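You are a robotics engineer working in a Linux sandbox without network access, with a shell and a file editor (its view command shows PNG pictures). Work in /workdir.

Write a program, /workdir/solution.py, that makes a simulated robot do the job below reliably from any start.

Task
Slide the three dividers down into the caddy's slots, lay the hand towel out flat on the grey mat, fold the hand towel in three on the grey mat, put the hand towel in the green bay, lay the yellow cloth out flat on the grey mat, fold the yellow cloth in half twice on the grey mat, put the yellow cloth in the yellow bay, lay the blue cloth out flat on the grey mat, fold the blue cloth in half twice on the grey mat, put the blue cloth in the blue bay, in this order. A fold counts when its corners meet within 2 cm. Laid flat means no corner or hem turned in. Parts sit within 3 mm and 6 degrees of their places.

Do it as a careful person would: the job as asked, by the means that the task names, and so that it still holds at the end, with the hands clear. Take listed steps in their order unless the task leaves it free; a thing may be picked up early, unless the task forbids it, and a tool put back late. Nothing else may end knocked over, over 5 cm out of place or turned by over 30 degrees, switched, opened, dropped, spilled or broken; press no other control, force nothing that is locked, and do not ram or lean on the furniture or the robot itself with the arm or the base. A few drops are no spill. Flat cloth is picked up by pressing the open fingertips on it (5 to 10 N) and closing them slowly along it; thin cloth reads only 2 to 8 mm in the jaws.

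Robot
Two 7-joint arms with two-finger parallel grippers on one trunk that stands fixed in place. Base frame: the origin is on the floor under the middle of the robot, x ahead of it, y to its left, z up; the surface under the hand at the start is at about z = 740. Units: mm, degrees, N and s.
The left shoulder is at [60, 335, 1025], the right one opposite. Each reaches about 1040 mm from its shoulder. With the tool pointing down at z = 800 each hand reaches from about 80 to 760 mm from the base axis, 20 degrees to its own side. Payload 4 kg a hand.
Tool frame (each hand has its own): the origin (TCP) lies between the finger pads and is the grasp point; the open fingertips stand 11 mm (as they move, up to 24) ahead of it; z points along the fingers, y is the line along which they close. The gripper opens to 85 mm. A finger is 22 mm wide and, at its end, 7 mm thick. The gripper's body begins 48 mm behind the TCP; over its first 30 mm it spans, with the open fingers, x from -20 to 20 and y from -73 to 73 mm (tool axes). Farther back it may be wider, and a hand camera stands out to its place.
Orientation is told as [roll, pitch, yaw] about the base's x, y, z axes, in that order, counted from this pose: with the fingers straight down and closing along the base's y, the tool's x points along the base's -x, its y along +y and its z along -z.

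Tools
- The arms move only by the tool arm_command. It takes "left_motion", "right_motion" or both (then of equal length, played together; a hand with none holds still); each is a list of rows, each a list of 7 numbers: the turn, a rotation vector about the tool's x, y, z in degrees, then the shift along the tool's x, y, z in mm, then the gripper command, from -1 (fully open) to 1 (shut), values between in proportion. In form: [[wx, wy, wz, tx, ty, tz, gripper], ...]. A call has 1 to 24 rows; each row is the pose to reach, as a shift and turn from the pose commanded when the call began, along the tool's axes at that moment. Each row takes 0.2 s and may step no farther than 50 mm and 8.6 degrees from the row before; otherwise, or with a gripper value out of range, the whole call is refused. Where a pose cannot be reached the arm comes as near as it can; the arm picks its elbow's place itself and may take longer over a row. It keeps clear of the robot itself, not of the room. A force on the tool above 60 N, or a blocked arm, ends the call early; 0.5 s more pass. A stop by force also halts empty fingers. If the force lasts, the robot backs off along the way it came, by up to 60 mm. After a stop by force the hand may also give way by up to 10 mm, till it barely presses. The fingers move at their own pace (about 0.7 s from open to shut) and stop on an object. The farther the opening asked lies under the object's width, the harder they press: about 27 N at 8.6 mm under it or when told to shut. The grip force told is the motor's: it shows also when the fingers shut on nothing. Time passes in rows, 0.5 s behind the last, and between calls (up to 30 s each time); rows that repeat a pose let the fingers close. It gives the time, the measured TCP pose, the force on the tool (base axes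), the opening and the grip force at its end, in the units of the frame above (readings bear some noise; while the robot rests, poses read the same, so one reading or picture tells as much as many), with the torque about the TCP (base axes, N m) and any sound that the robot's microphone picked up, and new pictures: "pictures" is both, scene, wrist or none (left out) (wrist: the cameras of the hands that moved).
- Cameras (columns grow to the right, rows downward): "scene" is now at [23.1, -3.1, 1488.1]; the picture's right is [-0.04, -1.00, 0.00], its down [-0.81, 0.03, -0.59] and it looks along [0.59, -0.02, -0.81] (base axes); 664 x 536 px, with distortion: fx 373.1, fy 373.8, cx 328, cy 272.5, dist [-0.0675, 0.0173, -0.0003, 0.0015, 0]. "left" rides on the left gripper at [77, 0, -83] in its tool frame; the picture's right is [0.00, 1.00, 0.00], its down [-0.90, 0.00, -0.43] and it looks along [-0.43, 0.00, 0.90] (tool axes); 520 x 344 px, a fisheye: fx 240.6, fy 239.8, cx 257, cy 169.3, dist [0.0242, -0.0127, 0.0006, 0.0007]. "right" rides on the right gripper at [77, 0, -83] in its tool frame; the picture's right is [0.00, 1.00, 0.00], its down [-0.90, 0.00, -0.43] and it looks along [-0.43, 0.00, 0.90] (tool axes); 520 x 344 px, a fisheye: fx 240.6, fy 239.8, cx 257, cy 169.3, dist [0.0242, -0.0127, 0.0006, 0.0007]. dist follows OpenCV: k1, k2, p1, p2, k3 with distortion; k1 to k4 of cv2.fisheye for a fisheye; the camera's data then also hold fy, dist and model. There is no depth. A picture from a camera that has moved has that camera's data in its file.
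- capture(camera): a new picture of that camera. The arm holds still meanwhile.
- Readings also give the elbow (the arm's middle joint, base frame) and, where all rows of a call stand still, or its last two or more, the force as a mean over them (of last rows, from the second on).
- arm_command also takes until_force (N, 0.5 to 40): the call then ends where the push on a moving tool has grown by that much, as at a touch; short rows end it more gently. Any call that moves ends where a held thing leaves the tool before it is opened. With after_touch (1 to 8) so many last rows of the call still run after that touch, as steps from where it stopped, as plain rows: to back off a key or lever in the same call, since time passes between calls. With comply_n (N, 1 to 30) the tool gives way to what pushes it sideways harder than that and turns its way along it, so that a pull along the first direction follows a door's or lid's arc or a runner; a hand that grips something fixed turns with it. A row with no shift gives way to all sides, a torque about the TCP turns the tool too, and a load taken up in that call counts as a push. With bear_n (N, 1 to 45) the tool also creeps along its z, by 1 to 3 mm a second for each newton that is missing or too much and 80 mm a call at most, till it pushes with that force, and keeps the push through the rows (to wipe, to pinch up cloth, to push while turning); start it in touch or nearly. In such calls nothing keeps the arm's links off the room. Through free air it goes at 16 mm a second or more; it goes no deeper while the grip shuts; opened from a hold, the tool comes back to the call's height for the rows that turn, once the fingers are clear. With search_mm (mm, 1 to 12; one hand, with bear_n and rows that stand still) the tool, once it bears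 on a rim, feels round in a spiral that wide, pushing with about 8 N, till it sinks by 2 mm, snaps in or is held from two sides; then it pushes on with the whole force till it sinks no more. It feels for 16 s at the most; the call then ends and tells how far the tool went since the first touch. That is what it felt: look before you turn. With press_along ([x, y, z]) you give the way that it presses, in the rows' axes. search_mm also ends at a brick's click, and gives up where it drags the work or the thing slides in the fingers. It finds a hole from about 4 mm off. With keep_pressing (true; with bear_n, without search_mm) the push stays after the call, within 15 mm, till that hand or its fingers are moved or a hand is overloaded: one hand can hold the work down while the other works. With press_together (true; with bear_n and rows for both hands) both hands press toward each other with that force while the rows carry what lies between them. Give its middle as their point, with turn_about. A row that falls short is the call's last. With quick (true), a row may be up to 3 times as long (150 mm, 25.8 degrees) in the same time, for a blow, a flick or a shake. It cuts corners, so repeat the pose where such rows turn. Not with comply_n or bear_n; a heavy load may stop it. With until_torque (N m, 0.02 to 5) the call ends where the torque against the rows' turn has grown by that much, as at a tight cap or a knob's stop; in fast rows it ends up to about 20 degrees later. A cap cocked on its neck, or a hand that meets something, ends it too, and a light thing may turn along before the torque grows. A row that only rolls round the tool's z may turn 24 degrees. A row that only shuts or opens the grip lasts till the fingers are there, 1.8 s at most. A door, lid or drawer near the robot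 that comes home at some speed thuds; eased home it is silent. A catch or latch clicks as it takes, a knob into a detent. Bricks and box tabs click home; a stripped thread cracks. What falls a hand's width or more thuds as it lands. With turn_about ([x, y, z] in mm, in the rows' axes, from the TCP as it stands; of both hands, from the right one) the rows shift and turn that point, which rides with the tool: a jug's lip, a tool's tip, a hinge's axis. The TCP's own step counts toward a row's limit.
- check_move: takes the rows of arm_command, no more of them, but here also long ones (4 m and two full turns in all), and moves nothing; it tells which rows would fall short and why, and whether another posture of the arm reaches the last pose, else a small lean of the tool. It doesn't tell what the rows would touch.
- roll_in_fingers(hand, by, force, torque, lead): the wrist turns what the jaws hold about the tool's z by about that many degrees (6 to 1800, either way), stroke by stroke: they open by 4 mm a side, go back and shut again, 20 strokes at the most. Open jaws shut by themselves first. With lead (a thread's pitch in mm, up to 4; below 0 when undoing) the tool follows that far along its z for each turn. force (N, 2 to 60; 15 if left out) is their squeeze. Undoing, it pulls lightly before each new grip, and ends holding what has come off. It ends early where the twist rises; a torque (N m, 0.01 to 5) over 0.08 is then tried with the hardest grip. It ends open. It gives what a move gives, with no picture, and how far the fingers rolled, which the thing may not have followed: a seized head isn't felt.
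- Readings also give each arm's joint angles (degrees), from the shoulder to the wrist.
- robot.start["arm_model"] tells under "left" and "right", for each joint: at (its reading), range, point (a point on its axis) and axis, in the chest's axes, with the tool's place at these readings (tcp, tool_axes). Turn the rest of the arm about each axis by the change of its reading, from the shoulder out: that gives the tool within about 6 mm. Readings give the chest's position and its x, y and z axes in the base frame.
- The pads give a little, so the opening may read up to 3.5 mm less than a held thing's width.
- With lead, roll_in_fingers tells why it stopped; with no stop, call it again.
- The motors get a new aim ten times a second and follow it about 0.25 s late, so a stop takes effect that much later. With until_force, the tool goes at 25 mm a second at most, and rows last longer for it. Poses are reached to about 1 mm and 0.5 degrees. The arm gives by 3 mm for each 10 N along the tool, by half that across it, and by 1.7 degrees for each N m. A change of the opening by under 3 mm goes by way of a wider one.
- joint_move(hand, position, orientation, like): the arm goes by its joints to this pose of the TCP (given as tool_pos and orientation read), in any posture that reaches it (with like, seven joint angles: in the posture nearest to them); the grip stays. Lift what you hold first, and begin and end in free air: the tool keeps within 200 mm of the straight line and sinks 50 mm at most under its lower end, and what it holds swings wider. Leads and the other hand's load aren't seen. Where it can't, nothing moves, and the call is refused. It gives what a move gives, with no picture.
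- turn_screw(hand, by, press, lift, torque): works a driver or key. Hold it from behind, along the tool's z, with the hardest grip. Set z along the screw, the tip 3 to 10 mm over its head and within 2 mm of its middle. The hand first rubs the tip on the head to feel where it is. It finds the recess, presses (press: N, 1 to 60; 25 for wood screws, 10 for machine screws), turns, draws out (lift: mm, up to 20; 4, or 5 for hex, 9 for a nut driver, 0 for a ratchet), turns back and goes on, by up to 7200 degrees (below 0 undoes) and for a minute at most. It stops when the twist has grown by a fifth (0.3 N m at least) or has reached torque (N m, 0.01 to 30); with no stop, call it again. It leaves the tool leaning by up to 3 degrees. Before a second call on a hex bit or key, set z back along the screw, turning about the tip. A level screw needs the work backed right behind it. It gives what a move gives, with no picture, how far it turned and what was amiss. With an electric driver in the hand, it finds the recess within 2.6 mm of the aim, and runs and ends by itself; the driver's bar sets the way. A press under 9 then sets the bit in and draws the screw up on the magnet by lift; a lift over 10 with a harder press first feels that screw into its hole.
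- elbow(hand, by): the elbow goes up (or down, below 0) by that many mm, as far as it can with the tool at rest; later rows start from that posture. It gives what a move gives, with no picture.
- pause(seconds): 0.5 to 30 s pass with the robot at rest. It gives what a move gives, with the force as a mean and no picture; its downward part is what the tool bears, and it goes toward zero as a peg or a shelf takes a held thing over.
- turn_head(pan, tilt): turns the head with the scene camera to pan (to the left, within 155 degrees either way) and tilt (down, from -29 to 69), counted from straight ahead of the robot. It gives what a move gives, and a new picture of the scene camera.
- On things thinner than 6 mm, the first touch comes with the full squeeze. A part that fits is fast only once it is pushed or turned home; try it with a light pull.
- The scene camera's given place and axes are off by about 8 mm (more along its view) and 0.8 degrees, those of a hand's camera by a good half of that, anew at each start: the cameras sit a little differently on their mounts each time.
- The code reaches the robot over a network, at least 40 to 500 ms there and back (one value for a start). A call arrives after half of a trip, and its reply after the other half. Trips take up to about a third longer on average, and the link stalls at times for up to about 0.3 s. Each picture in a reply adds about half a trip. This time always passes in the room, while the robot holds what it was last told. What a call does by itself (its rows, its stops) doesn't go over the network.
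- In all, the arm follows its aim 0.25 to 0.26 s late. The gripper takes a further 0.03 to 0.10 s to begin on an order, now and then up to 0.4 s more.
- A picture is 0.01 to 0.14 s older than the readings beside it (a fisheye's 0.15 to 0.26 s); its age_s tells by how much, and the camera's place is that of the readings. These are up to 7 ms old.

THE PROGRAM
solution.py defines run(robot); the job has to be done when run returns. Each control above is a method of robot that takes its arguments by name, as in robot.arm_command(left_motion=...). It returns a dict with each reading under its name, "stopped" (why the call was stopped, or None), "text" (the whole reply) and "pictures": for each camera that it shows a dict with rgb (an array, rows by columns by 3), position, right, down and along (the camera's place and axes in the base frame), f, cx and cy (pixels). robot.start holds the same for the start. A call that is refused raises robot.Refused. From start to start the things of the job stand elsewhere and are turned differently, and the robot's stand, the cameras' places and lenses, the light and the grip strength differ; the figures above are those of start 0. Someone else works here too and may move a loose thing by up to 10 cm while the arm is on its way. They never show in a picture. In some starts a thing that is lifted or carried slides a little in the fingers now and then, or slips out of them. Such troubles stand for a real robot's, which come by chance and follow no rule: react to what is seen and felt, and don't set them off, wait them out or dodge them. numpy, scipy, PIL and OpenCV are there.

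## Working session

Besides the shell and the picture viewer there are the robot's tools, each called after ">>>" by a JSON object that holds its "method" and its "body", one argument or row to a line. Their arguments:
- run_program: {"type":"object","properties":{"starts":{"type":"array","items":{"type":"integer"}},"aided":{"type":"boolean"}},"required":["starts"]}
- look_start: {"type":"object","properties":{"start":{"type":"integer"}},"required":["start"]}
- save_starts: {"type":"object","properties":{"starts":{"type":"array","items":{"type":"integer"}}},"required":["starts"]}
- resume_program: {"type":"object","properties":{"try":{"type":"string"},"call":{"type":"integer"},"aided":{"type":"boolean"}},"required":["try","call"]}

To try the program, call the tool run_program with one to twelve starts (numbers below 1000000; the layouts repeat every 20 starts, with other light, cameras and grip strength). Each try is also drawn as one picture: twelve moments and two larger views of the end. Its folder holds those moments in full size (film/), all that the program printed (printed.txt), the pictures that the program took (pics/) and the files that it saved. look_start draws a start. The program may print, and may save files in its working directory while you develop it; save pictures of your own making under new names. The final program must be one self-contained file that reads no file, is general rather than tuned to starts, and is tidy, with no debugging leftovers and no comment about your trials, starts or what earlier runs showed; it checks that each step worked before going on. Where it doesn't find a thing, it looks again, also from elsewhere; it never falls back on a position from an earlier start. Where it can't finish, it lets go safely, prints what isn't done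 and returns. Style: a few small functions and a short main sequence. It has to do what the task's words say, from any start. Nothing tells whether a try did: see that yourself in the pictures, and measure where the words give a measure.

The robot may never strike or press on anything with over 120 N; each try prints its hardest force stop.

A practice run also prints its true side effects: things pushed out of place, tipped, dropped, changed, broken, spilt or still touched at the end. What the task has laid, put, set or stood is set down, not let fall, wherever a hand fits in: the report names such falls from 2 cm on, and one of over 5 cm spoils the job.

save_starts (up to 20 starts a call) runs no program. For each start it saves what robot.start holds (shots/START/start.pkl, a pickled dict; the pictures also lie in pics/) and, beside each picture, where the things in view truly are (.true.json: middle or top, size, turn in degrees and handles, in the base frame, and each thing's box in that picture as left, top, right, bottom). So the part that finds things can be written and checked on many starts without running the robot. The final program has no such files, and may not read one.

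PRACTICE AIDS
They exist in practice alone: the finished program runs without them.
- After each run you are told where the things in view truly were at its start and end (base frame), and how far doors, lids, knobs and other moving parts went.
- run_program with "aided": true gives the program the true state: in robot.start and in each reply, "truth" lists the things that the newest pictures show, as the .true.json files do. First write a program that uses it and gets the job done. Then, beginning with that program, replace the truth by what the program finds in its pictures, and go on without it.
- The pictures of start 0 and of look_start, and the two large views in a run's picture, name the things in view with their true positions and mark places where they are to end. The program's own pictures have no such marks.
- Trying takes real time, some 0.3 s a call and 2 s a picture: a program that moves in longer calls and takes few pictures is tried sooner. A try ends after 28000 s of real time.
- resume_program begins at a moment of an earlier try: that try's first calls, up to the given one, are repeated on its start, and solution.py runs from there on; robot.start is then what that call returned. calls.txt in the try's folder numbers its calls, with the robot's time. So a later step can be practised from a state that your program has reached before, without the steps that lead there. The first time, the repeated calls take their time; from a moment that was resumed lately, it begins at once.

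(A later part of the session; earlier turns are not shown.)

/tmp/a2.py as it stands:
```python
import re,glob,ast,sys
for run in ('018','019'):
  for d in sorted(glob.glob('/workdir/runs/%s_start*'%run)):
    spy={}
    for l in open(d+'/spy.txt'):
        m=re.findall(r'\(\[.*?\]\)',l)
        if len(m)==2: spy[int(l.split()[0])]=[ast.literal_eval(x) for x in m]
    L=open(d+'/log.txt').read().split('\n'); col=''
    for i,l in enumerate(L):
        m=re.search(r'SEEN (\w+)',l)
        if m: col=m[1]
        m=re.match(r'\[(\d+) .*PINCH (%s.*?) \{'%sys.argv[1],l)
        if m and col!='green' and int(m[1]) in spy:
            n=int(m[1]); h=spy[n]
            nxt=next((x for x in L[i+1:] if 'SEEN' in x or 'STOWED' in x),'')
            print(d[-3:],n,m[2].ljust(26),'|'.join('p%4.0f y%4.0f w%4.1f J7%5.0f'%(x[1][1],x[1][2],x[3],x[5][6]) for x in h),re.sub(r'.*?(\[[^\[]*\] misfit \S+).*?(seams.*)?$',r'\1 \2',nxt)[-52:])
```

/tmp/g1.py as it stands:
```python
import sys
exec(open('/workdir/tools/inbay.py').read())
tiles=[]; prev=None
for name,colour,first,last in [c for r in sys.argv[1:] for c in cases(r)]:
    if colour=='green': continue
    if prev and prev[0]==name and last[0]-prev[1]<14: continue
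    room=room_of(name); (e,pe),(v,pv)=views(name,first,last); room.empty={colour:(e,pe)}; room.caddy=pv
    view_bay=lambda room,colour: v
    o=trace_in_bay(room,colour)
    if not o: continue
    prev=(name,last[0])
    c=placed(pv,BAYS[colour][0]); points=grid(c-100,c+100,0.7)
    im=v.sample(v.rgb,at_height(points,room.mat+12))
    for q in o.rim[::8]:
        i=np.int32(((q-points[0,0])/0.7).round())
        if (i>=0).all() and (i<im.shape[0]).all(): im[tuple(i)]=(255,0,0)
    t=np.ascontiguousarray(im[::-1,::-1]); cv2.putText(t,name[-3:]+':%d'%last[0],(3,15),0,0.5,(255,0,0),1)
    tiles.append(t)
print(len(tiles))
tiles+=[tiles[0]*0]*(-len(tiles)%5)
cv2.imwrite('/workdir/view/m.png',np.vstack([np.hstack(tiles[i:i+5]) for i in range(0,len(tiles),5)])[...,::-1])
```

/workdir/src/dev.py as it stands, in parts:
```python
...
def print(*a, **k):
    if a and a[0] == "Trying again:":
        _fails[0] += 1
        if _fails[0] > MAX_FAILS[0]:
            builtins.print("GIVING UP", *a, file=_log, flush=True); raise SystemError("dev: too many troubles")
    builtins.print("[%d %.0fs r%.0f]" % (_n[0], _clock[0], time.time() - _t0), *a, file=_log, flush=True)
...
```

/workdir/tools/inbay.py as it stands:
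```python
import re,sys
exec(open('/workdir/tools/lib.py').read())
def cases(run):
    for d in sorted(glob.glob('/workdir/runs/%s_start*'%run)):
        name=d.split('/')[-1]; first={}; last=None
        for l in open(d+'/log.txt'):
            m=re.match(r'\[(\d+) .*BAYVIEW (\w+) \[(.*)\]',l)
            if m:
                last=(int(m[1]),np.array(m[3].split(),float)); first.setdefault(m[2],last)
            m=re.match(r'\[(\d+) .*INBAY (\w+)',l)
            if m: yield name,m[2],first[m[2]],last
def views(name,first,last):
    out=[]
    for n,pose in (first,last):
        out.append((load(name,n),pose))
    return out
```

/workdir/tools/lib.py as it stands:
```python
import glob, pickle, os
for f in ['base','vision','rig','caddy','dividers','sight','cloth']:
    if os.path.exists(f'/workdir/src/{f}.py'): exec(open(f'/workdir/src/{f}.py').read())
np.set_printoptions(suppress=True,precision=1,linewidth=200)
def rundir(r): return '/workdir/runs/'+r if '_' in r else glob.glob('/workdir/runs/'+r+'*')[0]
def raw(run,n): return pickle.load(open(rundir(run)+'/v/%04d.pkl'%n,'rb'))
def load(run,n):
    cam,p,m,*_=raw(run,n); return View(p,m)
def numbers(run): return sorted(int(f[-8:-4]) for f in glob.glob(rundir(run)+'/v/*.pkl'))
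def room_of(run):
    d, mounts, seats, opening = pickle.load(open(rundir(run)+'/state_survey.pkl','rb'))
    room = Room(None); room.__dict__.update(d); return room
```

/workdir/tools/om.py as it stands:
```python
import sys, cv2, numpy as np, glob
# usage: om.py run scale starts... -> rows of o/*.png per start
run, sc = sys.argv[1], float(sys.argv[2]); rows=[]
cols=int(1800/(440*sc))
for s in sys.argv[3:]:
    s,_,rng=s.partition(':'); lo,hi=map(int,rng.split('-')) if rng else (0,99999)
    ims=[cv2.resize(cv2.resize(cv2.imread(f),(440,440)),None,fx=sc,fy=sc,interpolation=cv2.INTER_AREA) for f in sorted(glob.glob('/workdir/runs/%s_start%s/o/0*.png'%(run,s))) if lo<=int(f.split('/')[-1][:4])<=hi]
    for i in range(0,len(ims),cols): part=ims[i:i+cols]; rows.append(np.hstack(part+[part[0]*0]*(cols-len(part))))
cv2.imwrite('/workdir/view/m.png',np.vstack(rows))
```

```bash
cd /workdir; sed -i "s/cases('020')/[c for r in sys.argv[1:] for c in cases(r)]/" /tmp/g1.py; grep -c "INBAY \(yellow\|blue\)" runs/019*/log.txt | tr '\n' ' '; python3 /tmp/a2.py S | cut -c1-200
```

```text
runs/019_start401/log.txt:0 runs/019_start402/log.txt:1 runs/019_start403/log.txt:2 runs/019_start404/log.txt:0 runs/019_start405/log.txt:0 runs/019_start406/log.txt:0 runs/019_start407/log.txt:0 runs/019_start408/log.txt:1 runs/019_start409/log.txt:1 runs/019_start410/log.txt:1 runs/019_start411/log.txt:2 runs/019_start412/log.txt:0 301 85 S sp 48 4.5 20 30 low      p -27 y -93 w 8.5 J7  -60|p   7 y -94 w 4.6 J7   47 [123.  115.6 124.8 137.9] misfit 9.7 
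301 98 S sp 64 5 16 20 low        p -27 y-100 w 3.8 J7  -50|p   7 y-100 w 8.0 J7   34 [112.8  92.3 120.9 126.8] misfit 14.7 
301 111 S sp 64 5 16 20 low        p -24 y -87 w 3.6 J7  -58|p  14 y -87 w 3.4 J7   51 [ 88.8  97.9 129.  123.1] misfit 13.0 
301 125 S sp 48 4.5 20 30 up       p -24 y -85 w 2.2 J7  -62|p   8 y -84 w 4.4 J7   56 [121.7 109.8 133.7 109.9] misfit 8.6 
301 138 S sp 36 5 10 20 up         p -19 y -76 w 2.6 J7  -68|p  13 y -76 w 4.0 J7   65 [112.8 131.  155.4 107.5] misfit 20.3 
301 154 SR sp 36 5 10 20 low       p -18 y -88 w 2.5 J7  -60|p   0 y -88 w 4.0 J7   42 [160 386s r1039] STOWED blue SR sp 36 5 10 20 low
303 161 S sp 36 5 10 20 up         p -24 y -90 w 7.0 J7  -50|p  14 y -90 w 6.1 J7   56 [128.  120.1 122.1 126.2] misfit 6.3 
303 175 S sp 36 5 10 20 low        p -22 y -92 w 7.7 J7  -52|p  15 y -92 w 5.5 J7   51 [121.7 125.5 122.3 123. ] misfit 5.3 
303 189 S sp 48 4.5 20 30 up       p -22 y -92 w 6.3 J7  -57|p  15 y -91 w 6.0 J7   62 [125.3 129.4 120.4 126.2] misfit 10.8 
303 202 S sp 26 6 10 35 low        p -26 y -94 w 2.3 J7  -58|p  11 y -94 w 0.0 J7   54 [115.4 122.3 121.1 128. ] misfit 7.9 
303 217 S sp 64 5 16 20 up         p -29 y -94 w 4.3 J7  -37|p   6 y -93 w13.2 J7   48 [116.4 124.6 135.1 127.8] misfit 11.1 
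303 242 SR sp 48 4.5 20 30 up      p   1 y  90 w 5.3 J7   75|p -26 y  90 w14.9 J7  -86 [248 591s r1537] STOWED yellow SR sp 48 4.5 20 30 up
304 319 S sp 48 7 10 20 low        p -25 y -89 w 4.8 J7  -59|p  12 y -90 w 4.7 J7   58 [124.4 129.  121.1 120.1] misfit 6.3 
304 334 S sp 48 7 10 20 up         p -24 y -89 w12.6 J7  -53|p  14 y -89 w 6.3 J7   57 [126.5 127.3 117.  124.6] misfit 4.3 
304 347 S sp 48 4.5 10 20 up       p -37 y -91 w 4.5 J7  -42|p  -0 y -91 w 6.4 J7   45 [124.2 126.3 124.7 119.9] misfit 7.8 
304 361 S sp 36 5 10 20 up         p -27 y -80 w 3.3 J7  -55|p   6 y -80 w 0.0 J7   59 [120.  114.3 126.2 127.2] misfit 11.9 
304 376 S sp 26 6 10 35 low        p -26 y -91 w 2.6 J7  -54|p   7 y -90 w 0.0 J7   56 [116.6 114.5 130.7 133.7] misfit 12.6 
308 343 S sp 48 4.5 20 30 low      p -27 y -90 w 5.0 J7  -60|p   7 y -91 w 6.5 J7   50 [127.3 123.9 120.1 130.7] misfit 14.4 
308 356 S sp 36 5 10 20 up         p -26 y -98 w 4.2 J7  -53|p  12 y -98 w 9.3 J7   43 [132.5 128.6 130.3 123.8] misfit 10.6 
308 369 S sp 36 5 10 20 up         p -24 y -82 w 3.0 J7  -59|p   8 y -83 w 0.0 J7   53 [133.2 122.6 132.8 124.1] misfit 14.9 
308 536 S sp 48 4.5 20 30 low      p -10 y -94 w 7.4 J7  -75|p -10 y  86 w 4.2 J7 -116 [122.3 122.8 121.4 125.2] misfit 3.3 
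308 550 S sp 26 6 10 35 low        p -11 y -92 w 5.2 J7  -78|p -10 y  88 w 4.4 J7 -128 
310 160 S sp 48 4.5 20 30 up       p -26 y -90 w 4.7 J7  -67|p   7 y -90 w 4.3 J7   50 [119.8 117.4 127.7 124.6] misfit 10.3 
310 173 S sp 26 6 10 35 low        p -25 y -96 w 1.9 J7  -67|p   8 y -96 w 1.3 J7   44 [114.   97.8 153.6 148.4] misfit 26.3 
310 373 S sp 48 4.5 10 20 up       p -24 y -93 w 2.9 J7  -62|p  14 y -93 w 5.8 J7   56 [127.4 116.2 113.8 120. ] misfit 11.3 
310 389 S sp 64 5 16 20 up         p -37 y -94 w 4.6 J7  -42|p   1 y -94 w 4.7 J7   48 [110.1 120.3 121.4 120.6] misfit 8.5 
310 404 S sp 64 5 16 20 up         p -28 y -91 w 4.4 J7  -49|p   7 y -91 w10.5 J7   53 [108.7 120.3 119.1 117.1] misfit 15.8 
312 147 S sp 64 5 16 20 up         p -25 y -88 w 8.1 J7  -60|p   8 y -88 w 3.2 J7   55 [107.3 107.2 124.3 121.3] misfit 9.6 
312 160 S sp 48 4.5 20 30 up       p -27 y -84 w 6.5 J7  -61|p   7 y -83 w 3.2 J7   55 [ 90.4 131.4 135.5 140.4] misfit 7.4 
312 175 S sp 48 4.5 10 20 low      p -19 y -97 w 2.4 J7  -63|p  12 y -97 w 3.3 J7   50 [104.1 111.2 124.7 136.5] misfit 15.5 
312 188 S sp 36 5 10 20 low        p -27 y -97 w 3.6 J7  -58|p   6 y -97 w 2.4 J7   42 [109.7 129.1 125.2 135.4] misfit 8.2 
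312 201 S sp 36 5 10 20 up         p -27 y -95 w 4.4 J7  -60|p   7 y -96 w12.1 J7   41 [111.1 137.  124.5 157.5] misfit 11.0 
312 219 SR sp 36 5 10 20 up        p  15 y  86 w 6.6 J7  101|p  48 y -94 w 6.3 J7  122 [225 547s r1553] STOWED yellow SR sp 36 5 10 20 up
312 496 S sp 64 5 16 20 low        p -29 y -93 w 7.6 J7  -56|p   6 y -92 w 6.1 J7   46 [108.1 124.5 144.9 119.5] misfit 12.5 
312 511 S sp 36 5 10 20 up         p -17 y -86 w 3.0 J7  -68|p  10 y -86 w 1.6 J7   52 [116.3 123.4 132.8 136.3] misfit 11.4 
312 524 S sp 48 4.5 10 20 up       p -19 y -97 w 3.4 J7  -64|p  13 y -97 w 2.2 J7   47 [129.7 110.  129.6 129.6] misfit 9.9 
312 538 S sp 64 5 16 20 up         p -24 y -87 w 2.3 J7  -60|p   8 y -87 w 5.9 J7   56 [ 97.3 108.5 132.3 131.8] misfit 17.4 
312 551 S sp 36 5 10 20 low        p -20 y -84 w 2.4 J7  -70|p  14 y -84 w 3.3 J7   64 [101.5 110.3 128.6 139.8] misfit 22.3 
402 525 S 48 7                     p -28 y -92 w 4.9 J7  -42|p   6 y -93 w 4.3 J7   42 [125.6 124.4 122.9 123.2] misfit 5.5 seams 0.012
402 545 SR 36 6.5                  p  18 y  94 w 6.4 J7  114|p -22 y  94 w 6.9 J7 -101 [553 1404s r2941] NOT-STOWED yellow SR 36 6.5
403 315 S 36 5                     p -27 y -82 w 3.0 J7  -51|p  11 y -82 w 4.8 J7   66 [124.5 121.9 125.3 128. ] misfit 12.9 seams 0.013
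403 335 SR 48 8                    p  17 y  92 w 2.4 J7   98|p -21 y  92 w 5.0 J7  -99 [339 896s r1834] NOT-STOWED blue SR 48 8
403 445 SR 42 7                    p  20 y  87 w 4.9 J7   96|p -21 y  87 w 4.3 J7 -102 [452 1197s r2563] NOT-STOWED blue SR 42 7
408 252 S 48 8                     p -30 y -90 w 7.1 J7  -51|p   8 y -90 w 6.3 J7   54 [124.8 128.2 121.3 116. ] misfit 4.9 seams 0.011
408 271 SR 48 7                    p  19 y  90 w 3.5 J7  106|p -22 y  90 w 8.7 J7 -104 [275 726s r1360] NOT-STOWED yellow SR 48 7
409 459 S 42 7                     p -31 y -94 w 2.8 J7  -45|p   6 y -93 w 6.5 J7   50 [463 1289s r2755] NOT-STOWED blue S 42 7
410 444 S 48 8                     p -29 y -94 w 6.4 J7  -48|p   7 y -94 w 4.2 J7   49 [448 1318s r2724] NOT-STOWED blue S 48 8
411 233 S 36 6.5                   p -31 y -89 w14.7 J7  -45|p   6 y -89 w 6.6 J7   53 [123.4  99.6 126.5 125.6] misfit 8.3 seams 0.019
```

```bash
cd /workdir; cat > tools/spy.py <<'E'
import re,glob,ast
def spy(d):
    out={}
    for l in open(d+'/spy.txt'):
        m=[ast.literal_eval(x) for x in re.findall(r'\(\[.*?\]\)',l)]
        k=re.search(r'\{.*?\}',l)[0]
        out[int(l.split()[0])]=(k,m,l.strip().split('])')[-1].strip())
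    return out
def ops(run):
    for d in sorted(glob.glob('/workdir/runs/%s_start*'%run)):
        S=spy(d); L=open(d+'/log.txt').read().split('\n'); col=''; before=''
        for i,l in enumerate(L):
            m=re.search(r'SEEN (\w+)',l)
            if m: col=m[1]; before=l
            m=re.match(r'\[(\d+) .*PINCH (.*?) (\{.*)',l)
            if m:
                nxt=next((x for x in L[i+1:] if 'SEEN' in x or 'INBAY' in x),'')
                yield d[-3:],int(m[1]),col,m[2],ast.literal_eval(m[3]),S,before,nxt
E
cat > /tmp/g2.py <<'E'
exec(open('/workdir/tools/spy.py').read())
import numpy as np, collections
T=collections.defaultdict(list)
for s,n,col,tag,aims,S,before,nxt in ops('020'):
    k=n
    while k>n-6 and not (k in S and 'until_force' in S[k][0]): k-=1
    if k+1 not in S or 'until_force' not in S.get(k,('',))[0]: continue
    for h,(a,b,c) in enumerate(zip(S[k-1][1],S[k+1][1],S[k+2][1] if k+2 in S else [])):
        T[col!='green',tag,h if tag in('SR','F2') else 0].append((abs(b[1][0])-abs(a[1][0]),b[0][2],b[3]-a[3],abs(a[1][1]),c[0][2],c[3]))
    if tag=='F2': print(s,n,col,[ (S[j][1][0][2][1],S[j][1][1][2][1]) for j in (n-1,n,n+1) if len(S[j][1])==2],[(x[3],x[1][0]) for x in S[n-1][1]],[x[3] for x in S[n][1]],[x[3] for x in S[n+1][1]],re.search(r'misfit \S+',nxt)[0])
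for k,v in sorted(T.items()): print(k,len(v),np.median(v,0).round(2),np.std(v,0).round(2))
E
python3 /tmp/g2.py
```

```text
513 843 yellow [(-0.4, 0.3), (-1.9, 2.3), (-1.8, 1.1)] [(6.5, 0.6), (7.4, -0.7)] [4.8, 4.7] [4.8, 4.7] misfit 9.4
513 989 yellow [(0.0, 0.1), (-1.3, 2.0), (-1.1, 1.9)] [(12.0, 0.8), (8.4, -0.2)] [6.4, 5.6] [6.0, 5.6] misfit 4.7
514 445 yellow [(-4.1, 3.2), (-6.7, 6.5), (-5.1, 4.3)] [(7.2, 0.3), (3.9, -0.7)] [5.2, 4.0] [5.0, 2.1] misfit 11.3
514 662 yellow [(0.3, -0.3), (-2.3, 1.1), (-1.5, 1.7)] [(4.9, 0.8), (4.0, -0.7)] [4.9, 3.3] [4.9, 3.3] misfit 3.9
514 849 yellow [(-0.3, 0.9), (-2.9, 1.8), (-2.5, 1.2)] [(10.0, 0.4), (6.5, -0.8)] [3.7, 2.5] [3.7, 1.7] misfit 14.2
515 583 yellow [(1.4, 0.2), (-1.2, 2.8), (-4.4, 4.4)] [(4.7, 0.1), (6.5, -0.4)] [4.7, 5.4] [4.7, 4.9] misfit 3.6
515 1098 yellow [(-2.1, -0.3), (-4.1, 3.7), (-4.0, 3.1)] [(5.5, 0.4), (5.0, -0.3)] [4.7, 5.0] [4.7, 5.0] misfit 3.0
516 298 yellow [(1.5, -1.8), (0.1, -0.7), (-0.1, -0.5)] [(6.0, 0.4), (6.7, -0.4)] [5.3, 5.9] [5.3, 5.9] misfit 9.6
516 650 yellow [(1.2, -0.2), (-0.4, 0.7), (-0.8, 0.6)] [(7.6, 0.8), (8.5, -0.8)] [5.9, 4.5] [5.2, 4.5] misfit 5.0
516 837 yellow [(-1.0, 0.4), (-1.2, 2.8), (-6.4, 7.0)] [(10.3, -0.2), (6.2, -0.2)] [5.1, 4.7] [5.1, 4.7] misfit 8.3
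517 297 yellow [(-0.5, 1.8), (-1.8, 1.3), (-1.4, 1.5)] [(7.5, 0.4), (7.7, -0.8)] [6.8, 4.6] [6.6, 4.6] misfit 5.8
517 449 blue [(-0.7, -1.3), (-1.3, 1.3), (-0.6, 0.7)] [(7.2, 0.3), (6.0, -0.3)] [2.3, 4.6] [2.3, 4.6] misfit 25.2
517 583 blue [(-2.1, 2.8), (-4.6, 4.6), (-11.7, 12.9)] [(7.2, 1.0), (6.5, -0.9)] [5.3, 4.5] [5.3, 4.5] misfit 16.1
517 875 blue [(-1.0, -0.8), (-0.9, 0.6), (-1.2, 0.2)] [(8.1, 0.4), (3.4, -0.1)] [2.5, 3.2] [2.5, 3.2] misfit 22.2
518 373 yellow [(1.4, -0.2), (-0.3, 0.0), (-4.1, 4.4)] [(6.8, 1.4), (6.6, -0.7)] [6.2, 5.2] [6.1, 4.9] misfit 3.9
518 474 yellow [(-0.3, 0.4), (-2.5, 3.1), (-10.5, 10.3)] [(9.0, 0.8), (8.3, -1.3)] [4.3, 6.0] [4.3, 6.0] misfit 12.0
518 599 yellow [(0.5, 0.3), (-2.6, 2.3), (-4.7, 4.2)] [(6.0, 0.6), (5.5, -0.1)] [6.0, 4.8] [6.0, 4.8] misfit 5.6
518 767 yellow [(0.0, 0.8), (-1.3, 3.7), (-3.3, 2.9)] [(7.1, 0.8), (4.9, -0.9)] [5.5, 3.8] [5.5, 3.8] misfit 8.3
519 290 yellow [(0.1, 1.5), (-2.8, 2.6), (-7.0, 6.7)] [(6.7, 0.7), (6.6, -0.5)] [6.7, 4.4] [6.7, 4.4] misfit 4.7
519 662 yellow [(-2.7, 0.0), (-2.6, 2.5), (-4.9, 4.3)] [(8.1, 0.6), (4.1, -0.6)] [5.1, 3.5] [5.1, 3.5] misfit 7.9
520 607 yellow [(-0.3, 0.7), (-2.1, 0.9), (-2.5, 1.4)] [(7.3, 0.5), (5.9, 0.0)] [5.8, 4.1] [5.8, 4.1] misfit 3.7
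520 718 yellow [(-1.2, 0.1), (-1.0, 1.4), (0.3, 1.0)] [(4.8, 0.6), (5.9, -0.7)] [4.4, 2.7] [4.4, 2.7] misfit 6.4
520 926 yellow [(0.7, -0.4), (-2.8, 2.2), (-4.0, 3.8)] [(11.4, 1.2), (7.9, -0.7)] [5.6, 5.1] [5.6, 5.1] misfit 2.7
521 440 yellow [(0.2, 0.2), (-1.8, 1.8), (-4.7, 3.9)] [(6.3, 0.6), (3.9, -0.8)] [2.3, 3.9] [2.3, 3.9] misfit 22.5
521 537 yellow [(-0.3, -2.0), (-0.8, 0.5), (-0.9, 0.8)] [(5.3, 0.4), (3.8, -0.7)] [4.6, 3.7] [4.6, 3.7] misfit 4.4
521 617 yellow [(-0.1, -0.7), (-2.8, 2.7), (-6.7, 6.1)] [(11.7, 0.9), (4.4, -0.2)] [4.7, 3.9] [4.7, 3.9] misfit 4.8
521 828 yellow [(-0.6, -1.0), (-2.6, 3.2), (-3.8, 3.7)] [(2.3, 0.5), (4.4, -0.8)] [2.3, 3.5] [2.3, 3.5] misfit 5.9
522 235 yellow [(-1.8, 0.3), (-4.8, 3.8), (-6.3, 6.3)] [(7.2, 0.1), (4.6, -0.6)] [4.9, 4.0] [4.9, 4.0] misfit 4.1
522 574 blue [(1.2, -0.2), (-2.3, 2.7), (-6.2, 5.0)] [(9.5, 0.7), (8.9, -0.6)] [4.3, 4.0] [3.4, 4.0] misfit 5.9
522 961 blue [(-1.5, 0.1), (-1.2, 1.5), (-3.0, 3.2)] [(6.4, 1.1), (7.3, -0.7)] [2.9, 3.6] [2.9, 3.6] misfit 11.5
524 523 yellow [(0.1, -0.2), (-1.1, 0.0), (0.1, -0.3)] [(7.9, 0.8), (5.9, -0.6)] [6.0, 4.1] [6.0, 4.1] misfit 4.5
524 715 blue [(-1.5, -0.9), (0.0, 0.8), (-0.6, 1.1)] [(4.5, 0.5), (4.0, -0.6)] [4.5, 4.0] [4.5, 4.1] misfit 13.0
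524 1122 blue [(-2.4, 0.7), (-2.5, 2.0), (-2.9, 2.8)] [(8.0, 0.6), (6.4, -0.7)] [6.3, 5.4] [5.5, 4.2] misfit 7.1
(False, 'F3', 0) 32 [0.000e+00 7.646e+02 6.000e-01 2.000e-01 7.676e+02 6.100e+00] [0.12 0.14 0.58 0.68 0.32 6.5 ]
(False, 'SR', 0) 12 [-2.0000e-01  7.6360e+02  9.5000e-01  1.1000e+00  7.6815e+02  1.2700e+01] [0.29 0.22 0.46 0.44 0.49 1.82]
(False, 'SR', 1) 12 [-4.0000e-01  7.6340e+02  1.2000e+00  3.2000e+00  7.6805e+02  1.2900e+01] [0.33 0.4  0.39 1.51 0.63 1.99]
(False, 'sp A', 0) 44 [-3.000e-01  7.609e+02  9.000e-01  1.000e-01  7.666e+02  7.250e+00] [0.32 0.26 0.35 0.08 0.63 3.29]
(False, 'spread', 0) 122 [-2.000e-01  7.613e+02  1.000e+00  2.000e-01  7.669e+02  6.800e+00] [0.37 2.57 0.56 7.64 2.12 1.92]
(True, 'F1', 0) 90 [0.000e+00 7.628e+02 6.000e-01 1.500e+00 7.658e+02 3.100e+00] [0.12 0.24 1.09 1.62 0.23 0.86]
(True, 'F2', 0) 33 [1.000e-01 7.600e+02 1.700e+00 1.190e+01 7.678e+02 7.200e+00] [ 0.23  0.42  0.67  0.25  0.96 11.61]
(True, 'F2', 1) 33 [1.000e-01 7.598e+02 1.800e+00 1.200e+01 7.670e+02 6.000e+00] [ 0.19  0.65  2.3   0.24  0.72 11.98]
(True, 'SR', 0) 25 [ -1.  764.5   1.3  12.9 767.8   7.3] [0.25 0.47 0.36 4.12 0.83 3.22]
(True, 'SR', 1) 25 [ -0.8 764.1   1.3  11.2 766.9   5.6] [0.26 0.53 0.44 3.93 0.44 1.25]
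(True, 'fetch', 0) 18 [1.0000e-01 7.6925e+02 3.5000e-01 1.0000e-01 7.7265e+02 6.3000e+00] [ 0.19  3.62  0.32  2.84 11.9   3.71]
(True, 'sp A', 0) 184 [-7.000e-01  7.604e+02  1.100e+00  4.000e-01  7.653e+02  3.100e+00] [0.42 1.57 0.5  3.88 0.55 4.89]
(True, 'spread', 0) 621 [-6.000e-01  7.609e+02  1.100e+00  3.000e-01  7.658e+02  3.600e+00] [0.38 1.92 0.66 4.93 1.2  7.73]
```

```bash
cd /workdir; cat exp/e8.py | head -120; sed -n 405,440p old/src_019/cloth.py
```

```text
import glob
RNG = np.random.default_rng(START + 19); CAP = [1480]; PRACTICE = {}; PENDING = [None]; STYLE = ["A"]; REPAIR = [None]
class TimeUp(Exception): pass
def label(im, tag):
    im = np.ascontiguousarray(im[..., ::-1])
    cv2.putText(im, "%d:%d" % (START, _n[0]), (5, 22), 0, 0.8, (255, 255, 255), 2); cv2.putText(im, tag, (3, 432), 0, 0.72, (0, 0, 255), 2)
    cv2.imwrite("o/%04d.png" % _n[0], im)
def flat(view, middle, z, half, size=440):
    pts = grid(middle - half, middle + half, 2 * half / (size - 1))
    return view.sample(view.rgb, at_height(pts, z))[::-1, ::-1]
def bandit(names, file):
    lines = [l.split() for f in glob.glob(os.getcwd().split("_start")[0] + "_start*/" + file) for l in open(f)]
    def sample(name):
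        results = [int(l[1]) for l in lines if len(l) == 2 and l[0] == name]
        return RNG.beta(1 + 0.5 * sum(results), 1 + 0.5 * (len(results) - sum(results)))
    return max(names, key=sample)

# ---- finishing lays:  inset (None: one finger on the mat), aside, back lean, back step
STYLES = {"A": (None, 19, 0, 0), "W": (None, 40, 0, 0), "U9": (9, 17, 15, 8), "U16": (16, 17, 15, 8), "V9": (9, 17, 0, 0), "X9": (9, 17, 30, 14)}
UJAW = 44
def edge_holds(room, colour, outline):
    figure = outline.figure(90); inset, aside = STYLES[STYLE[0]][:2]; USED[0] = STYLE[0]
    for a, b in zip(figure, np.roll(figure, -1, 0)):
        blunt = max(outline.lack(a), outline.lack(b))
        held = length((a + b) / 2 - room.let_go) < 90
        worth = 30 * np.exp(-np.clip(blunt, 3, 12) / 6 - np.abs(length(b - a) - SIZES[colour]).min() / 12 - 1.3 * held)
        out = bearing(b - a) - 90
        yield worth, [at_edge(p, out) if inset is None else Pinch(p - (inset + UJAW) * heading(out), out, UJAW, 0.5)
                      for p in (a + aside * unit(b - a), b - aside * unit(b - a))]
USED = [None]
def laying_out(room, colour, aims, first):
    (long, short), (line, span) = SIZES[colour], line_of(aims)
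    inset, aside, back_lean, back = STYLES[USED[0] or "A"]
    full = span + 2 * (ASIDE if aside < 30 else aside - 4)
    depth = short if full > 285 else long if abs(full - short) < 16 else length(SIZES[colour]) - 20
    ahead = sum(map(leans_to, aims.values())) @ heading(line - 90) > 0.5
    reverse = long == short and ahead == (inset is None)
    goal, way, run = (90, 0, 225) if full > 285 else (180, -90, 275) if reverse else (0, -90, 345)
    if inset is not None and long != short and not ahead:
        goal, way, run = (90, 180, 225) if full > 285 else (180, -90, 345)
    breadth = max(full, short)
    middle = site(room, way, depth, breadth)
    hem = HEM if inset is None else inset + UJAW
    end = middle + (depth / 2 - hem) * heading(way)
    keys = slope(end, way, goal - line, depth - hem, run, 45 if inset is None else 15)
    if inset is not None:
        keys[-1:] = [(*end, 24, goal - line, -back_lean * 0.7), (*end - back * heading(way), 7, goal - line, -back_lean), (*end - back * heading(way), 6, goal - line, 0.5)]
    laying_out.way = way; laying_out.span = span; laying_out.full = full
    laying_out.flipped = np.sign(sum(placed([0, 0, goal - line], leans_to(a)) for a in aims.values()) @ heading(way)) < 0
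    return course(aims, [first, *keys], way), box(middle, way, depth, breadth)
def unpinch(room, steps, speed):
    rig, way, back = room.rig, heading(laying_out.way), STYLES[USED[0]][3]
    carry(room, steps[:-3], speed)
    carry(room, steps[-3:], 70)
    rig.move({hand: shifted(rig.pose(hand), dz=-8) for hand in HANDS}, 25, until_force=4)
    rig.grip(HANDS, 0, rows=2, bear_n=6)
    rig.grip(HANDS, UJAW + 6, 12, lambda hand, gap: shifted(rig.pose(hand), *way * gap * (0.5 + back / (UJAW + 6))), bear_n=6)
    room.let_go = centre(steps[-1])
    rig.move({hand: shifted(rig.pose(hand), dz=95) for hand in HANDS}, 120)
def spread_by_two(room, colour, aims):
    (line, span), hang = line_of(aims), length(SIZES[colour]) - HEM
    middle, spot, turn = centre(aims), room.free_spot((120, 150), WORK + (0, 90)), np.clip(line, 45, 135) - line
    keys = [(*middle + (spot - middle) * far, high * hang, turned * turn, 0)
            for far, high, turned in ((0.05, 0.25, 0.55), (0.15, 0.55, 1), (0.5, 1, 1), (1, 1, 1))]
    carry(room, course(abreast(aims, max(span - 12, 125)), keys, 0), 220)
    carry(room, course(abreast(aims, hang), keys[-1:], 0), 25, until_force=2)
    span = line_of({hand: fingertips(room.rig.pose(hand)) for hand in HANDS})[1] - 7
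    steps, rim = laying_out(room, colour, abreast(aims, span), keys[-1])
    (lay if STYLES[USED[0] or "A"][0] is None else unpinch)(room, steps, 190)
    PENDING[0] = (USED[0] or "a", laying_out.way, round(laying_out.full), bool(laying_out.flipped))
    return rim
_spread = spread
def spread(room, colour, outline):
    thin = colour != "green"
    STYLE[0], USED[0] = bandit(list(STYLES), "thin.txt") if thin else bandit(["A", "U9", "U16"], "towel.txt"), None
    near = outline.area / SIZES[colour].prod() > 0.86 and outline.misfit() < 30
    TAG[0] = "sp " + STYLE[0] if near else "spread"
    print("BEFORE", colour, [round(outline.lack(c)) for c in outline.figure(90)])
    return _spread(room, colour, outline)

# ---- corner repairs
def smooth_corner(room, colour, outline):
    rig, corner = room.rig, max(outline.figure(90), key=outline.lack)
    way, lack, kind = unit(corner - outline.middle), outline.lack(corner), bandit(["part1", "part3", "knead", "edge"], "repair.txt")
    TAG[0] = "R " + kind
    def slide(gap, start, rows):
        rig.grip(aims, gap, rows, lambda hand, g: shifted(rig.pose(hand), *way * (g - start) / 2), bear_n=6)
    inside = 2 * lack + 16
    if kind == "knead": pinches = [Pinch(corner - (lack + 11) * way, bearing(way), 48, -1)]
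    elif kind == "edge": pinches = [Pinch(corner - (lack + 11) * way, bearing(way), 22, -3)]
    else: pinches = [Pinch(corner - inside * way, bearing(way), 3, -1.0 if kind == "part1" else -2.7)]
    cost, aims = plan(room, pinches, lambda aims: [aims] * 5)
    if cost > 30:
        raise Trouble("the cloth lies awkwardly")
    press(room, aims, pinches[0].jaw, 6)
    if kind == "knead":
        slide(18, 48, 7); slide(78, 18, 14)
    elif kind == "edge":
        slide(min(22 + 2 * lack + 14, 72), 22, 11)
    else:
        slide(min(inside + 12, 75), 3, 12)
    REPAIR[0] = (kind, corner, lack, flat(outline.view, corner - 22 * way, room.mat + 2, 55, 220))
    return outline.rim

_view_cloth = view_cloth
def view_cloth(room, colour, rim=None, lowest=320):
    if _clock[0] > CAP[0] + 130 or _clock[0] > CAP[0] and not TAG[0].startswith(("F", "S")): raise TimeUp
    o = _view_cloth(room, colour, rim, lowest)
    share = o.area / SIZES[colour].prod()
    print("SEEN", colour, "after", TAG[0], o.sides(), "misfit", round(o.misfit(), 1), "share", round(share, 3), "at", o.middle.round(), "seams %.3f" % o.seams())
    pending, PENDING[0], repair, REPAIR[0] = PENDING[0], None, REPAIR[0], None
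    if pending and share > 0.75:
        name, way, full, flipped = pending
        rl, rr, fr, fl = o.figure(way)
        depth = SIZES[colour].min() if full > 285 else SIZES[colour].max()
        miss = [length(o.nearest(p) - p) for p in (r + (depth - 1) * unit(f - r) for r, f in ((rl, fl), (rr, fr)))]
        print("LAID", colour, *pending, "miss", np.round(miss), "tail", np.round([o.lack(p) for p in (rl, rr)]), round(share, 2))
        if name != "a":
            with open("thin.txt" if colour != "green" else "towel.txt", "a") as f:
                for m in miss: f.write("%s %d\n" % (name, m < 8))
    """The way that the fold round all a cloth's layers faces on the mat, and the way that it is to face in the bay."""
    return (90, 180 + wrap(room.caddy[2], 180)) if colour == "green" else (0, wrap(room.caddy[2], 90))


def stow(room, colour, outline):
    """Takes the folded cloth by both ends of the fold that runs round all its layers, and lays it down in its bay."""
    def route(aims):
        back, turn = centre(aims) - 25 * heading(outward), wrap(way - outward)
        keys = [(*bay + ahead * heading(way), height, turn, 28) for ahead, height in path]
        return course(aims, [(*back, 0.7 * hang, 0, 10), (*back, depth + 35, 0, 10), *keys], way)

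    view_bay(room, colour)
    bay, (spine, way), (hem, thickness) = placed(room.caddy, BAYS[colour][0]), turn_to_bay(room, colour), SPINES[colour]
    rear_left, rear_right, front_right, front_left = outline.figure(spine)
    along, depth = unit(front_left - front_right), length(front_left + front_right - rear_left - rear_right) / 2
    outward, hang, first = bearing(along) - 90, depth - hem + 4, 11 - depth / 2
    path = [(first, depth + 35)] * 3 + [(first + k * (depth - hem), FLOOR + 18 + (hang - 14) * (1 - k ** 1.4)) for k in (0, 0.3, 0.55, 0.8, 1)]
    pinches = [at_edge(end, outward, hem, np.degrees(thickness / (hem + 8))) for end in (front_left - ASIDE * along, front_right + ASIDE * along)]
    cost, aims = plan(room, pinches, route, [HANDS[::-1] if spine else HANDS])
    if cost > 30:
        raise Trouble("the cloth lies awkwardly")
    pinch(room, aims, hem + 8, steepest=21)
    if min(map(room.rig.width, HANDS)) < thickness / 2 + 0.5:
        raise Trouble("not all layers are in the fingers")
    steps = route(aims)
    carry(room, steps[:-5], 130)
    lay(room, steps[-5:], 25, 34, until_force=10)
```

```bash
cd /workdir; python3 tools/pk.py 020 'SEEN (yellow|blue) after R s' 8 140 140 1.25 0:40
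```

```text
83
```

View /workdir/view/m.png

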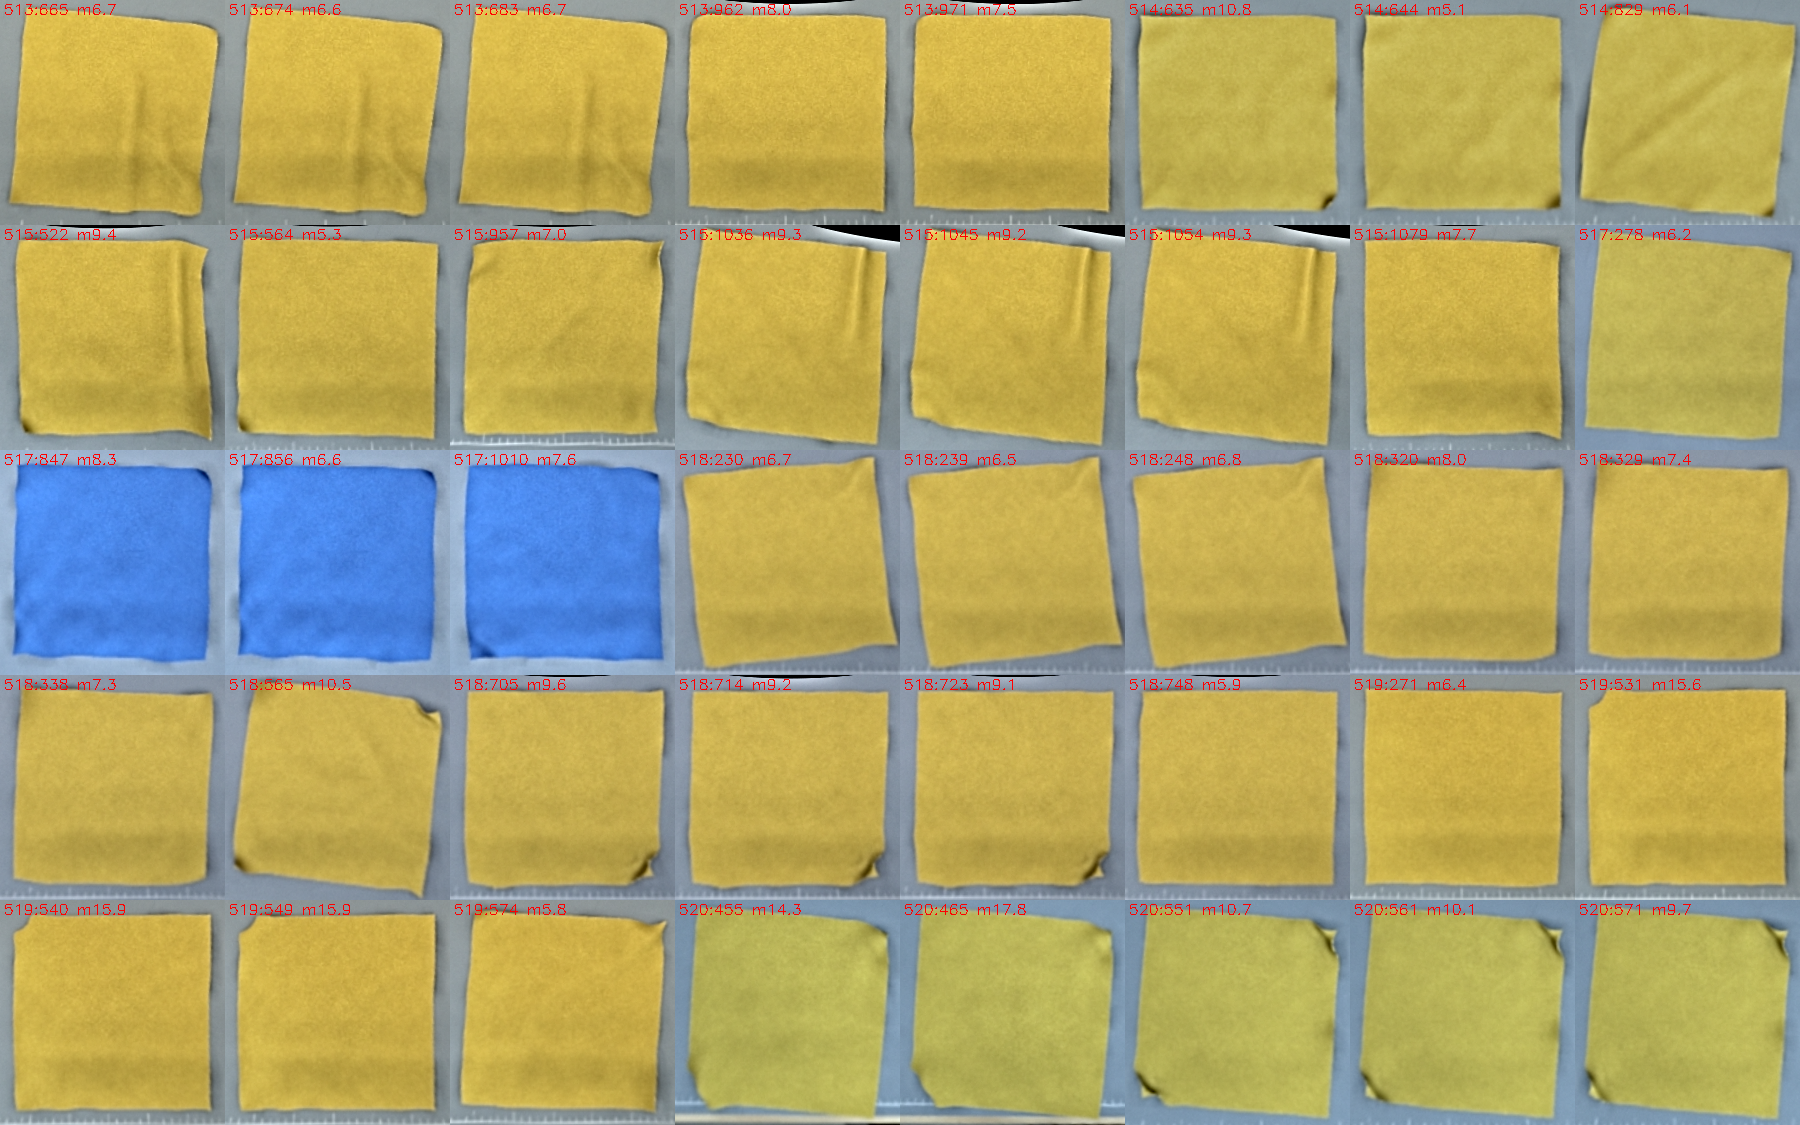

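```bash
cd /workdir; python3 tools/om.py 020 0.45 523:255-620 520:290-460 513:140-300
```

```text
(no output)
```

View /workdir/view/m.png

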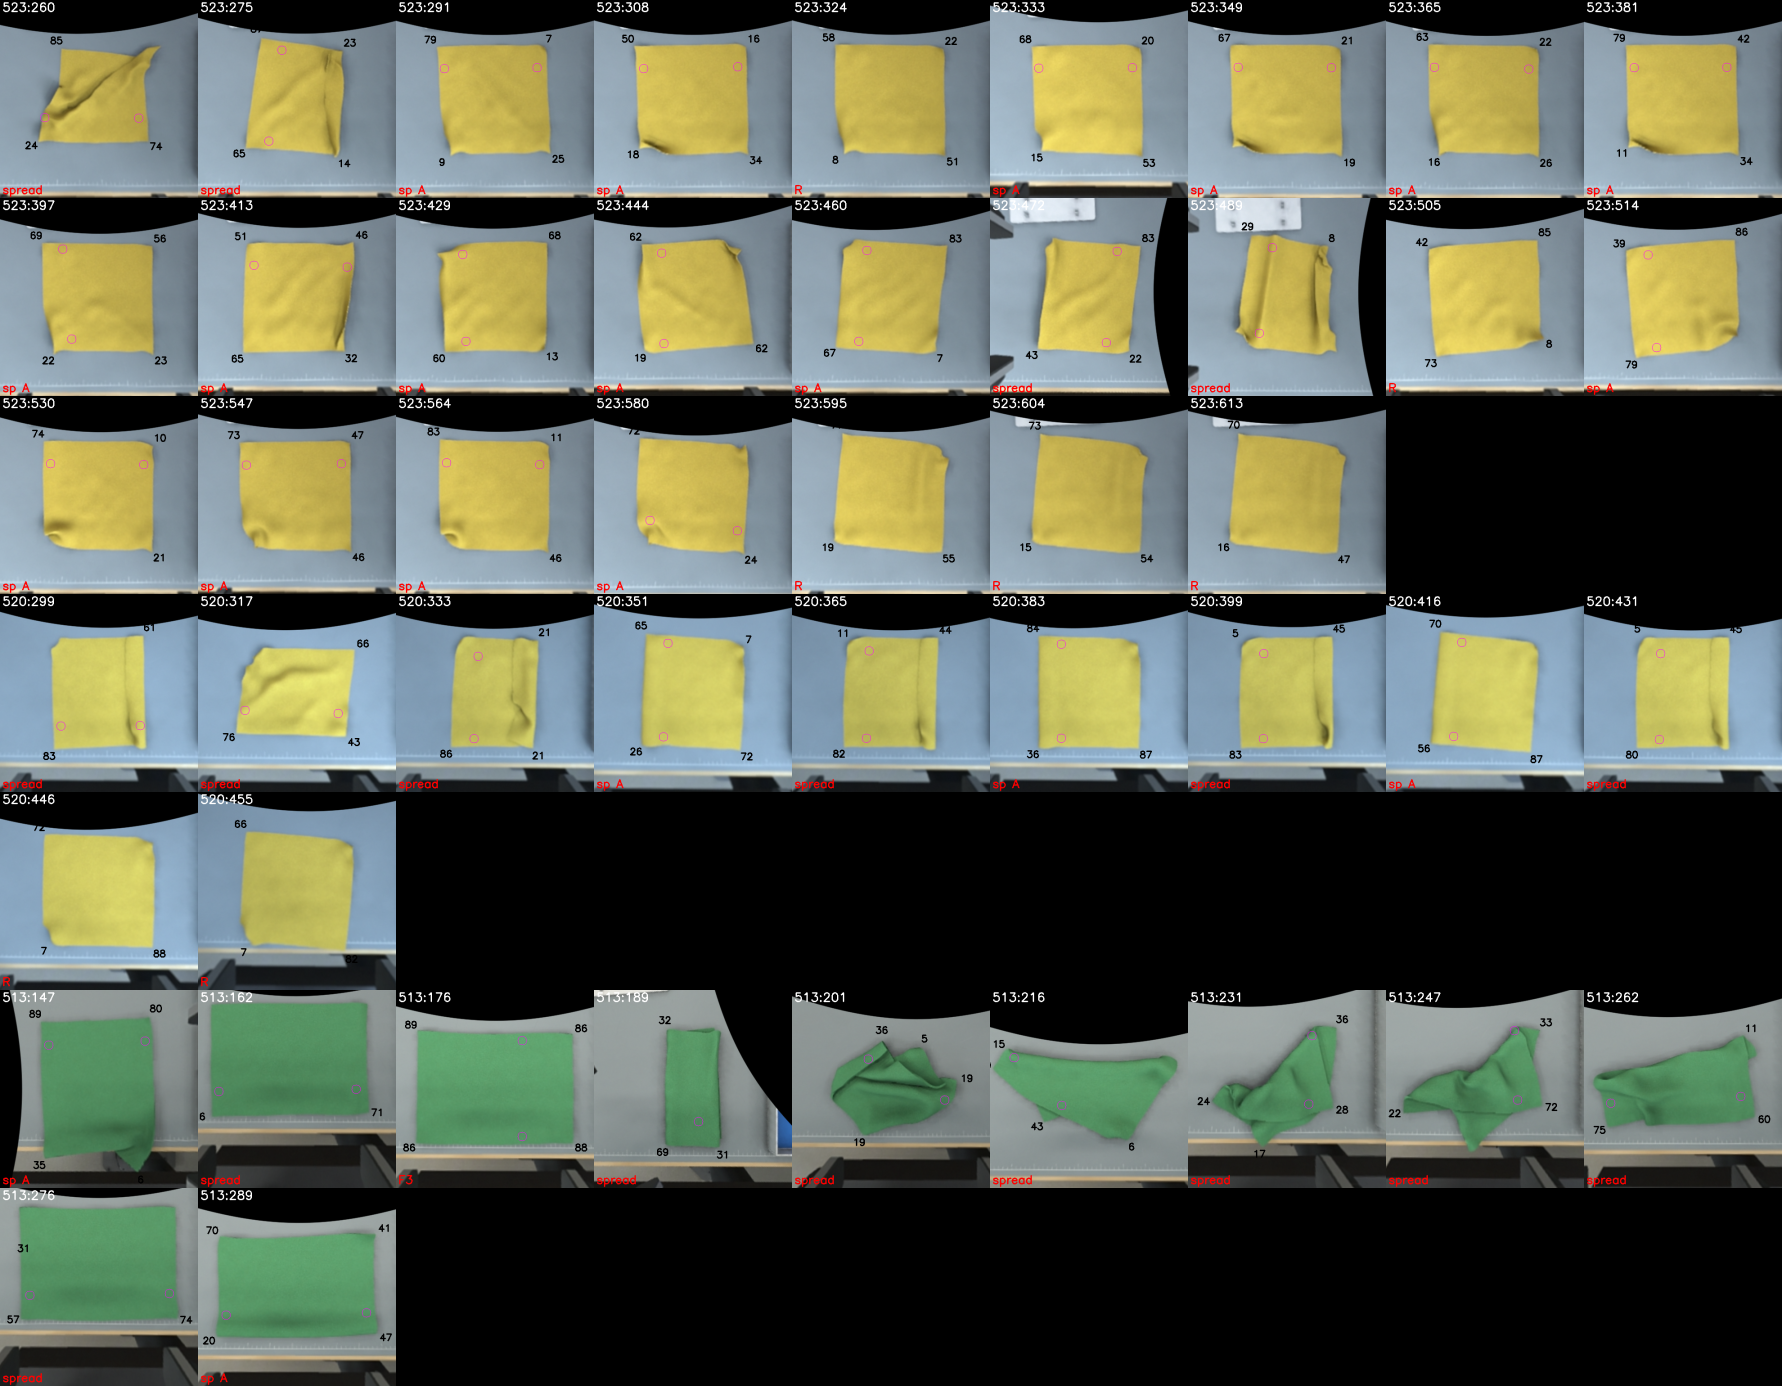

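```bash
cd /workdir; python3 tools/om.py 020 0.45 519:678-1034 514:855-1100 517:589-830
```

```text
(no output)
```

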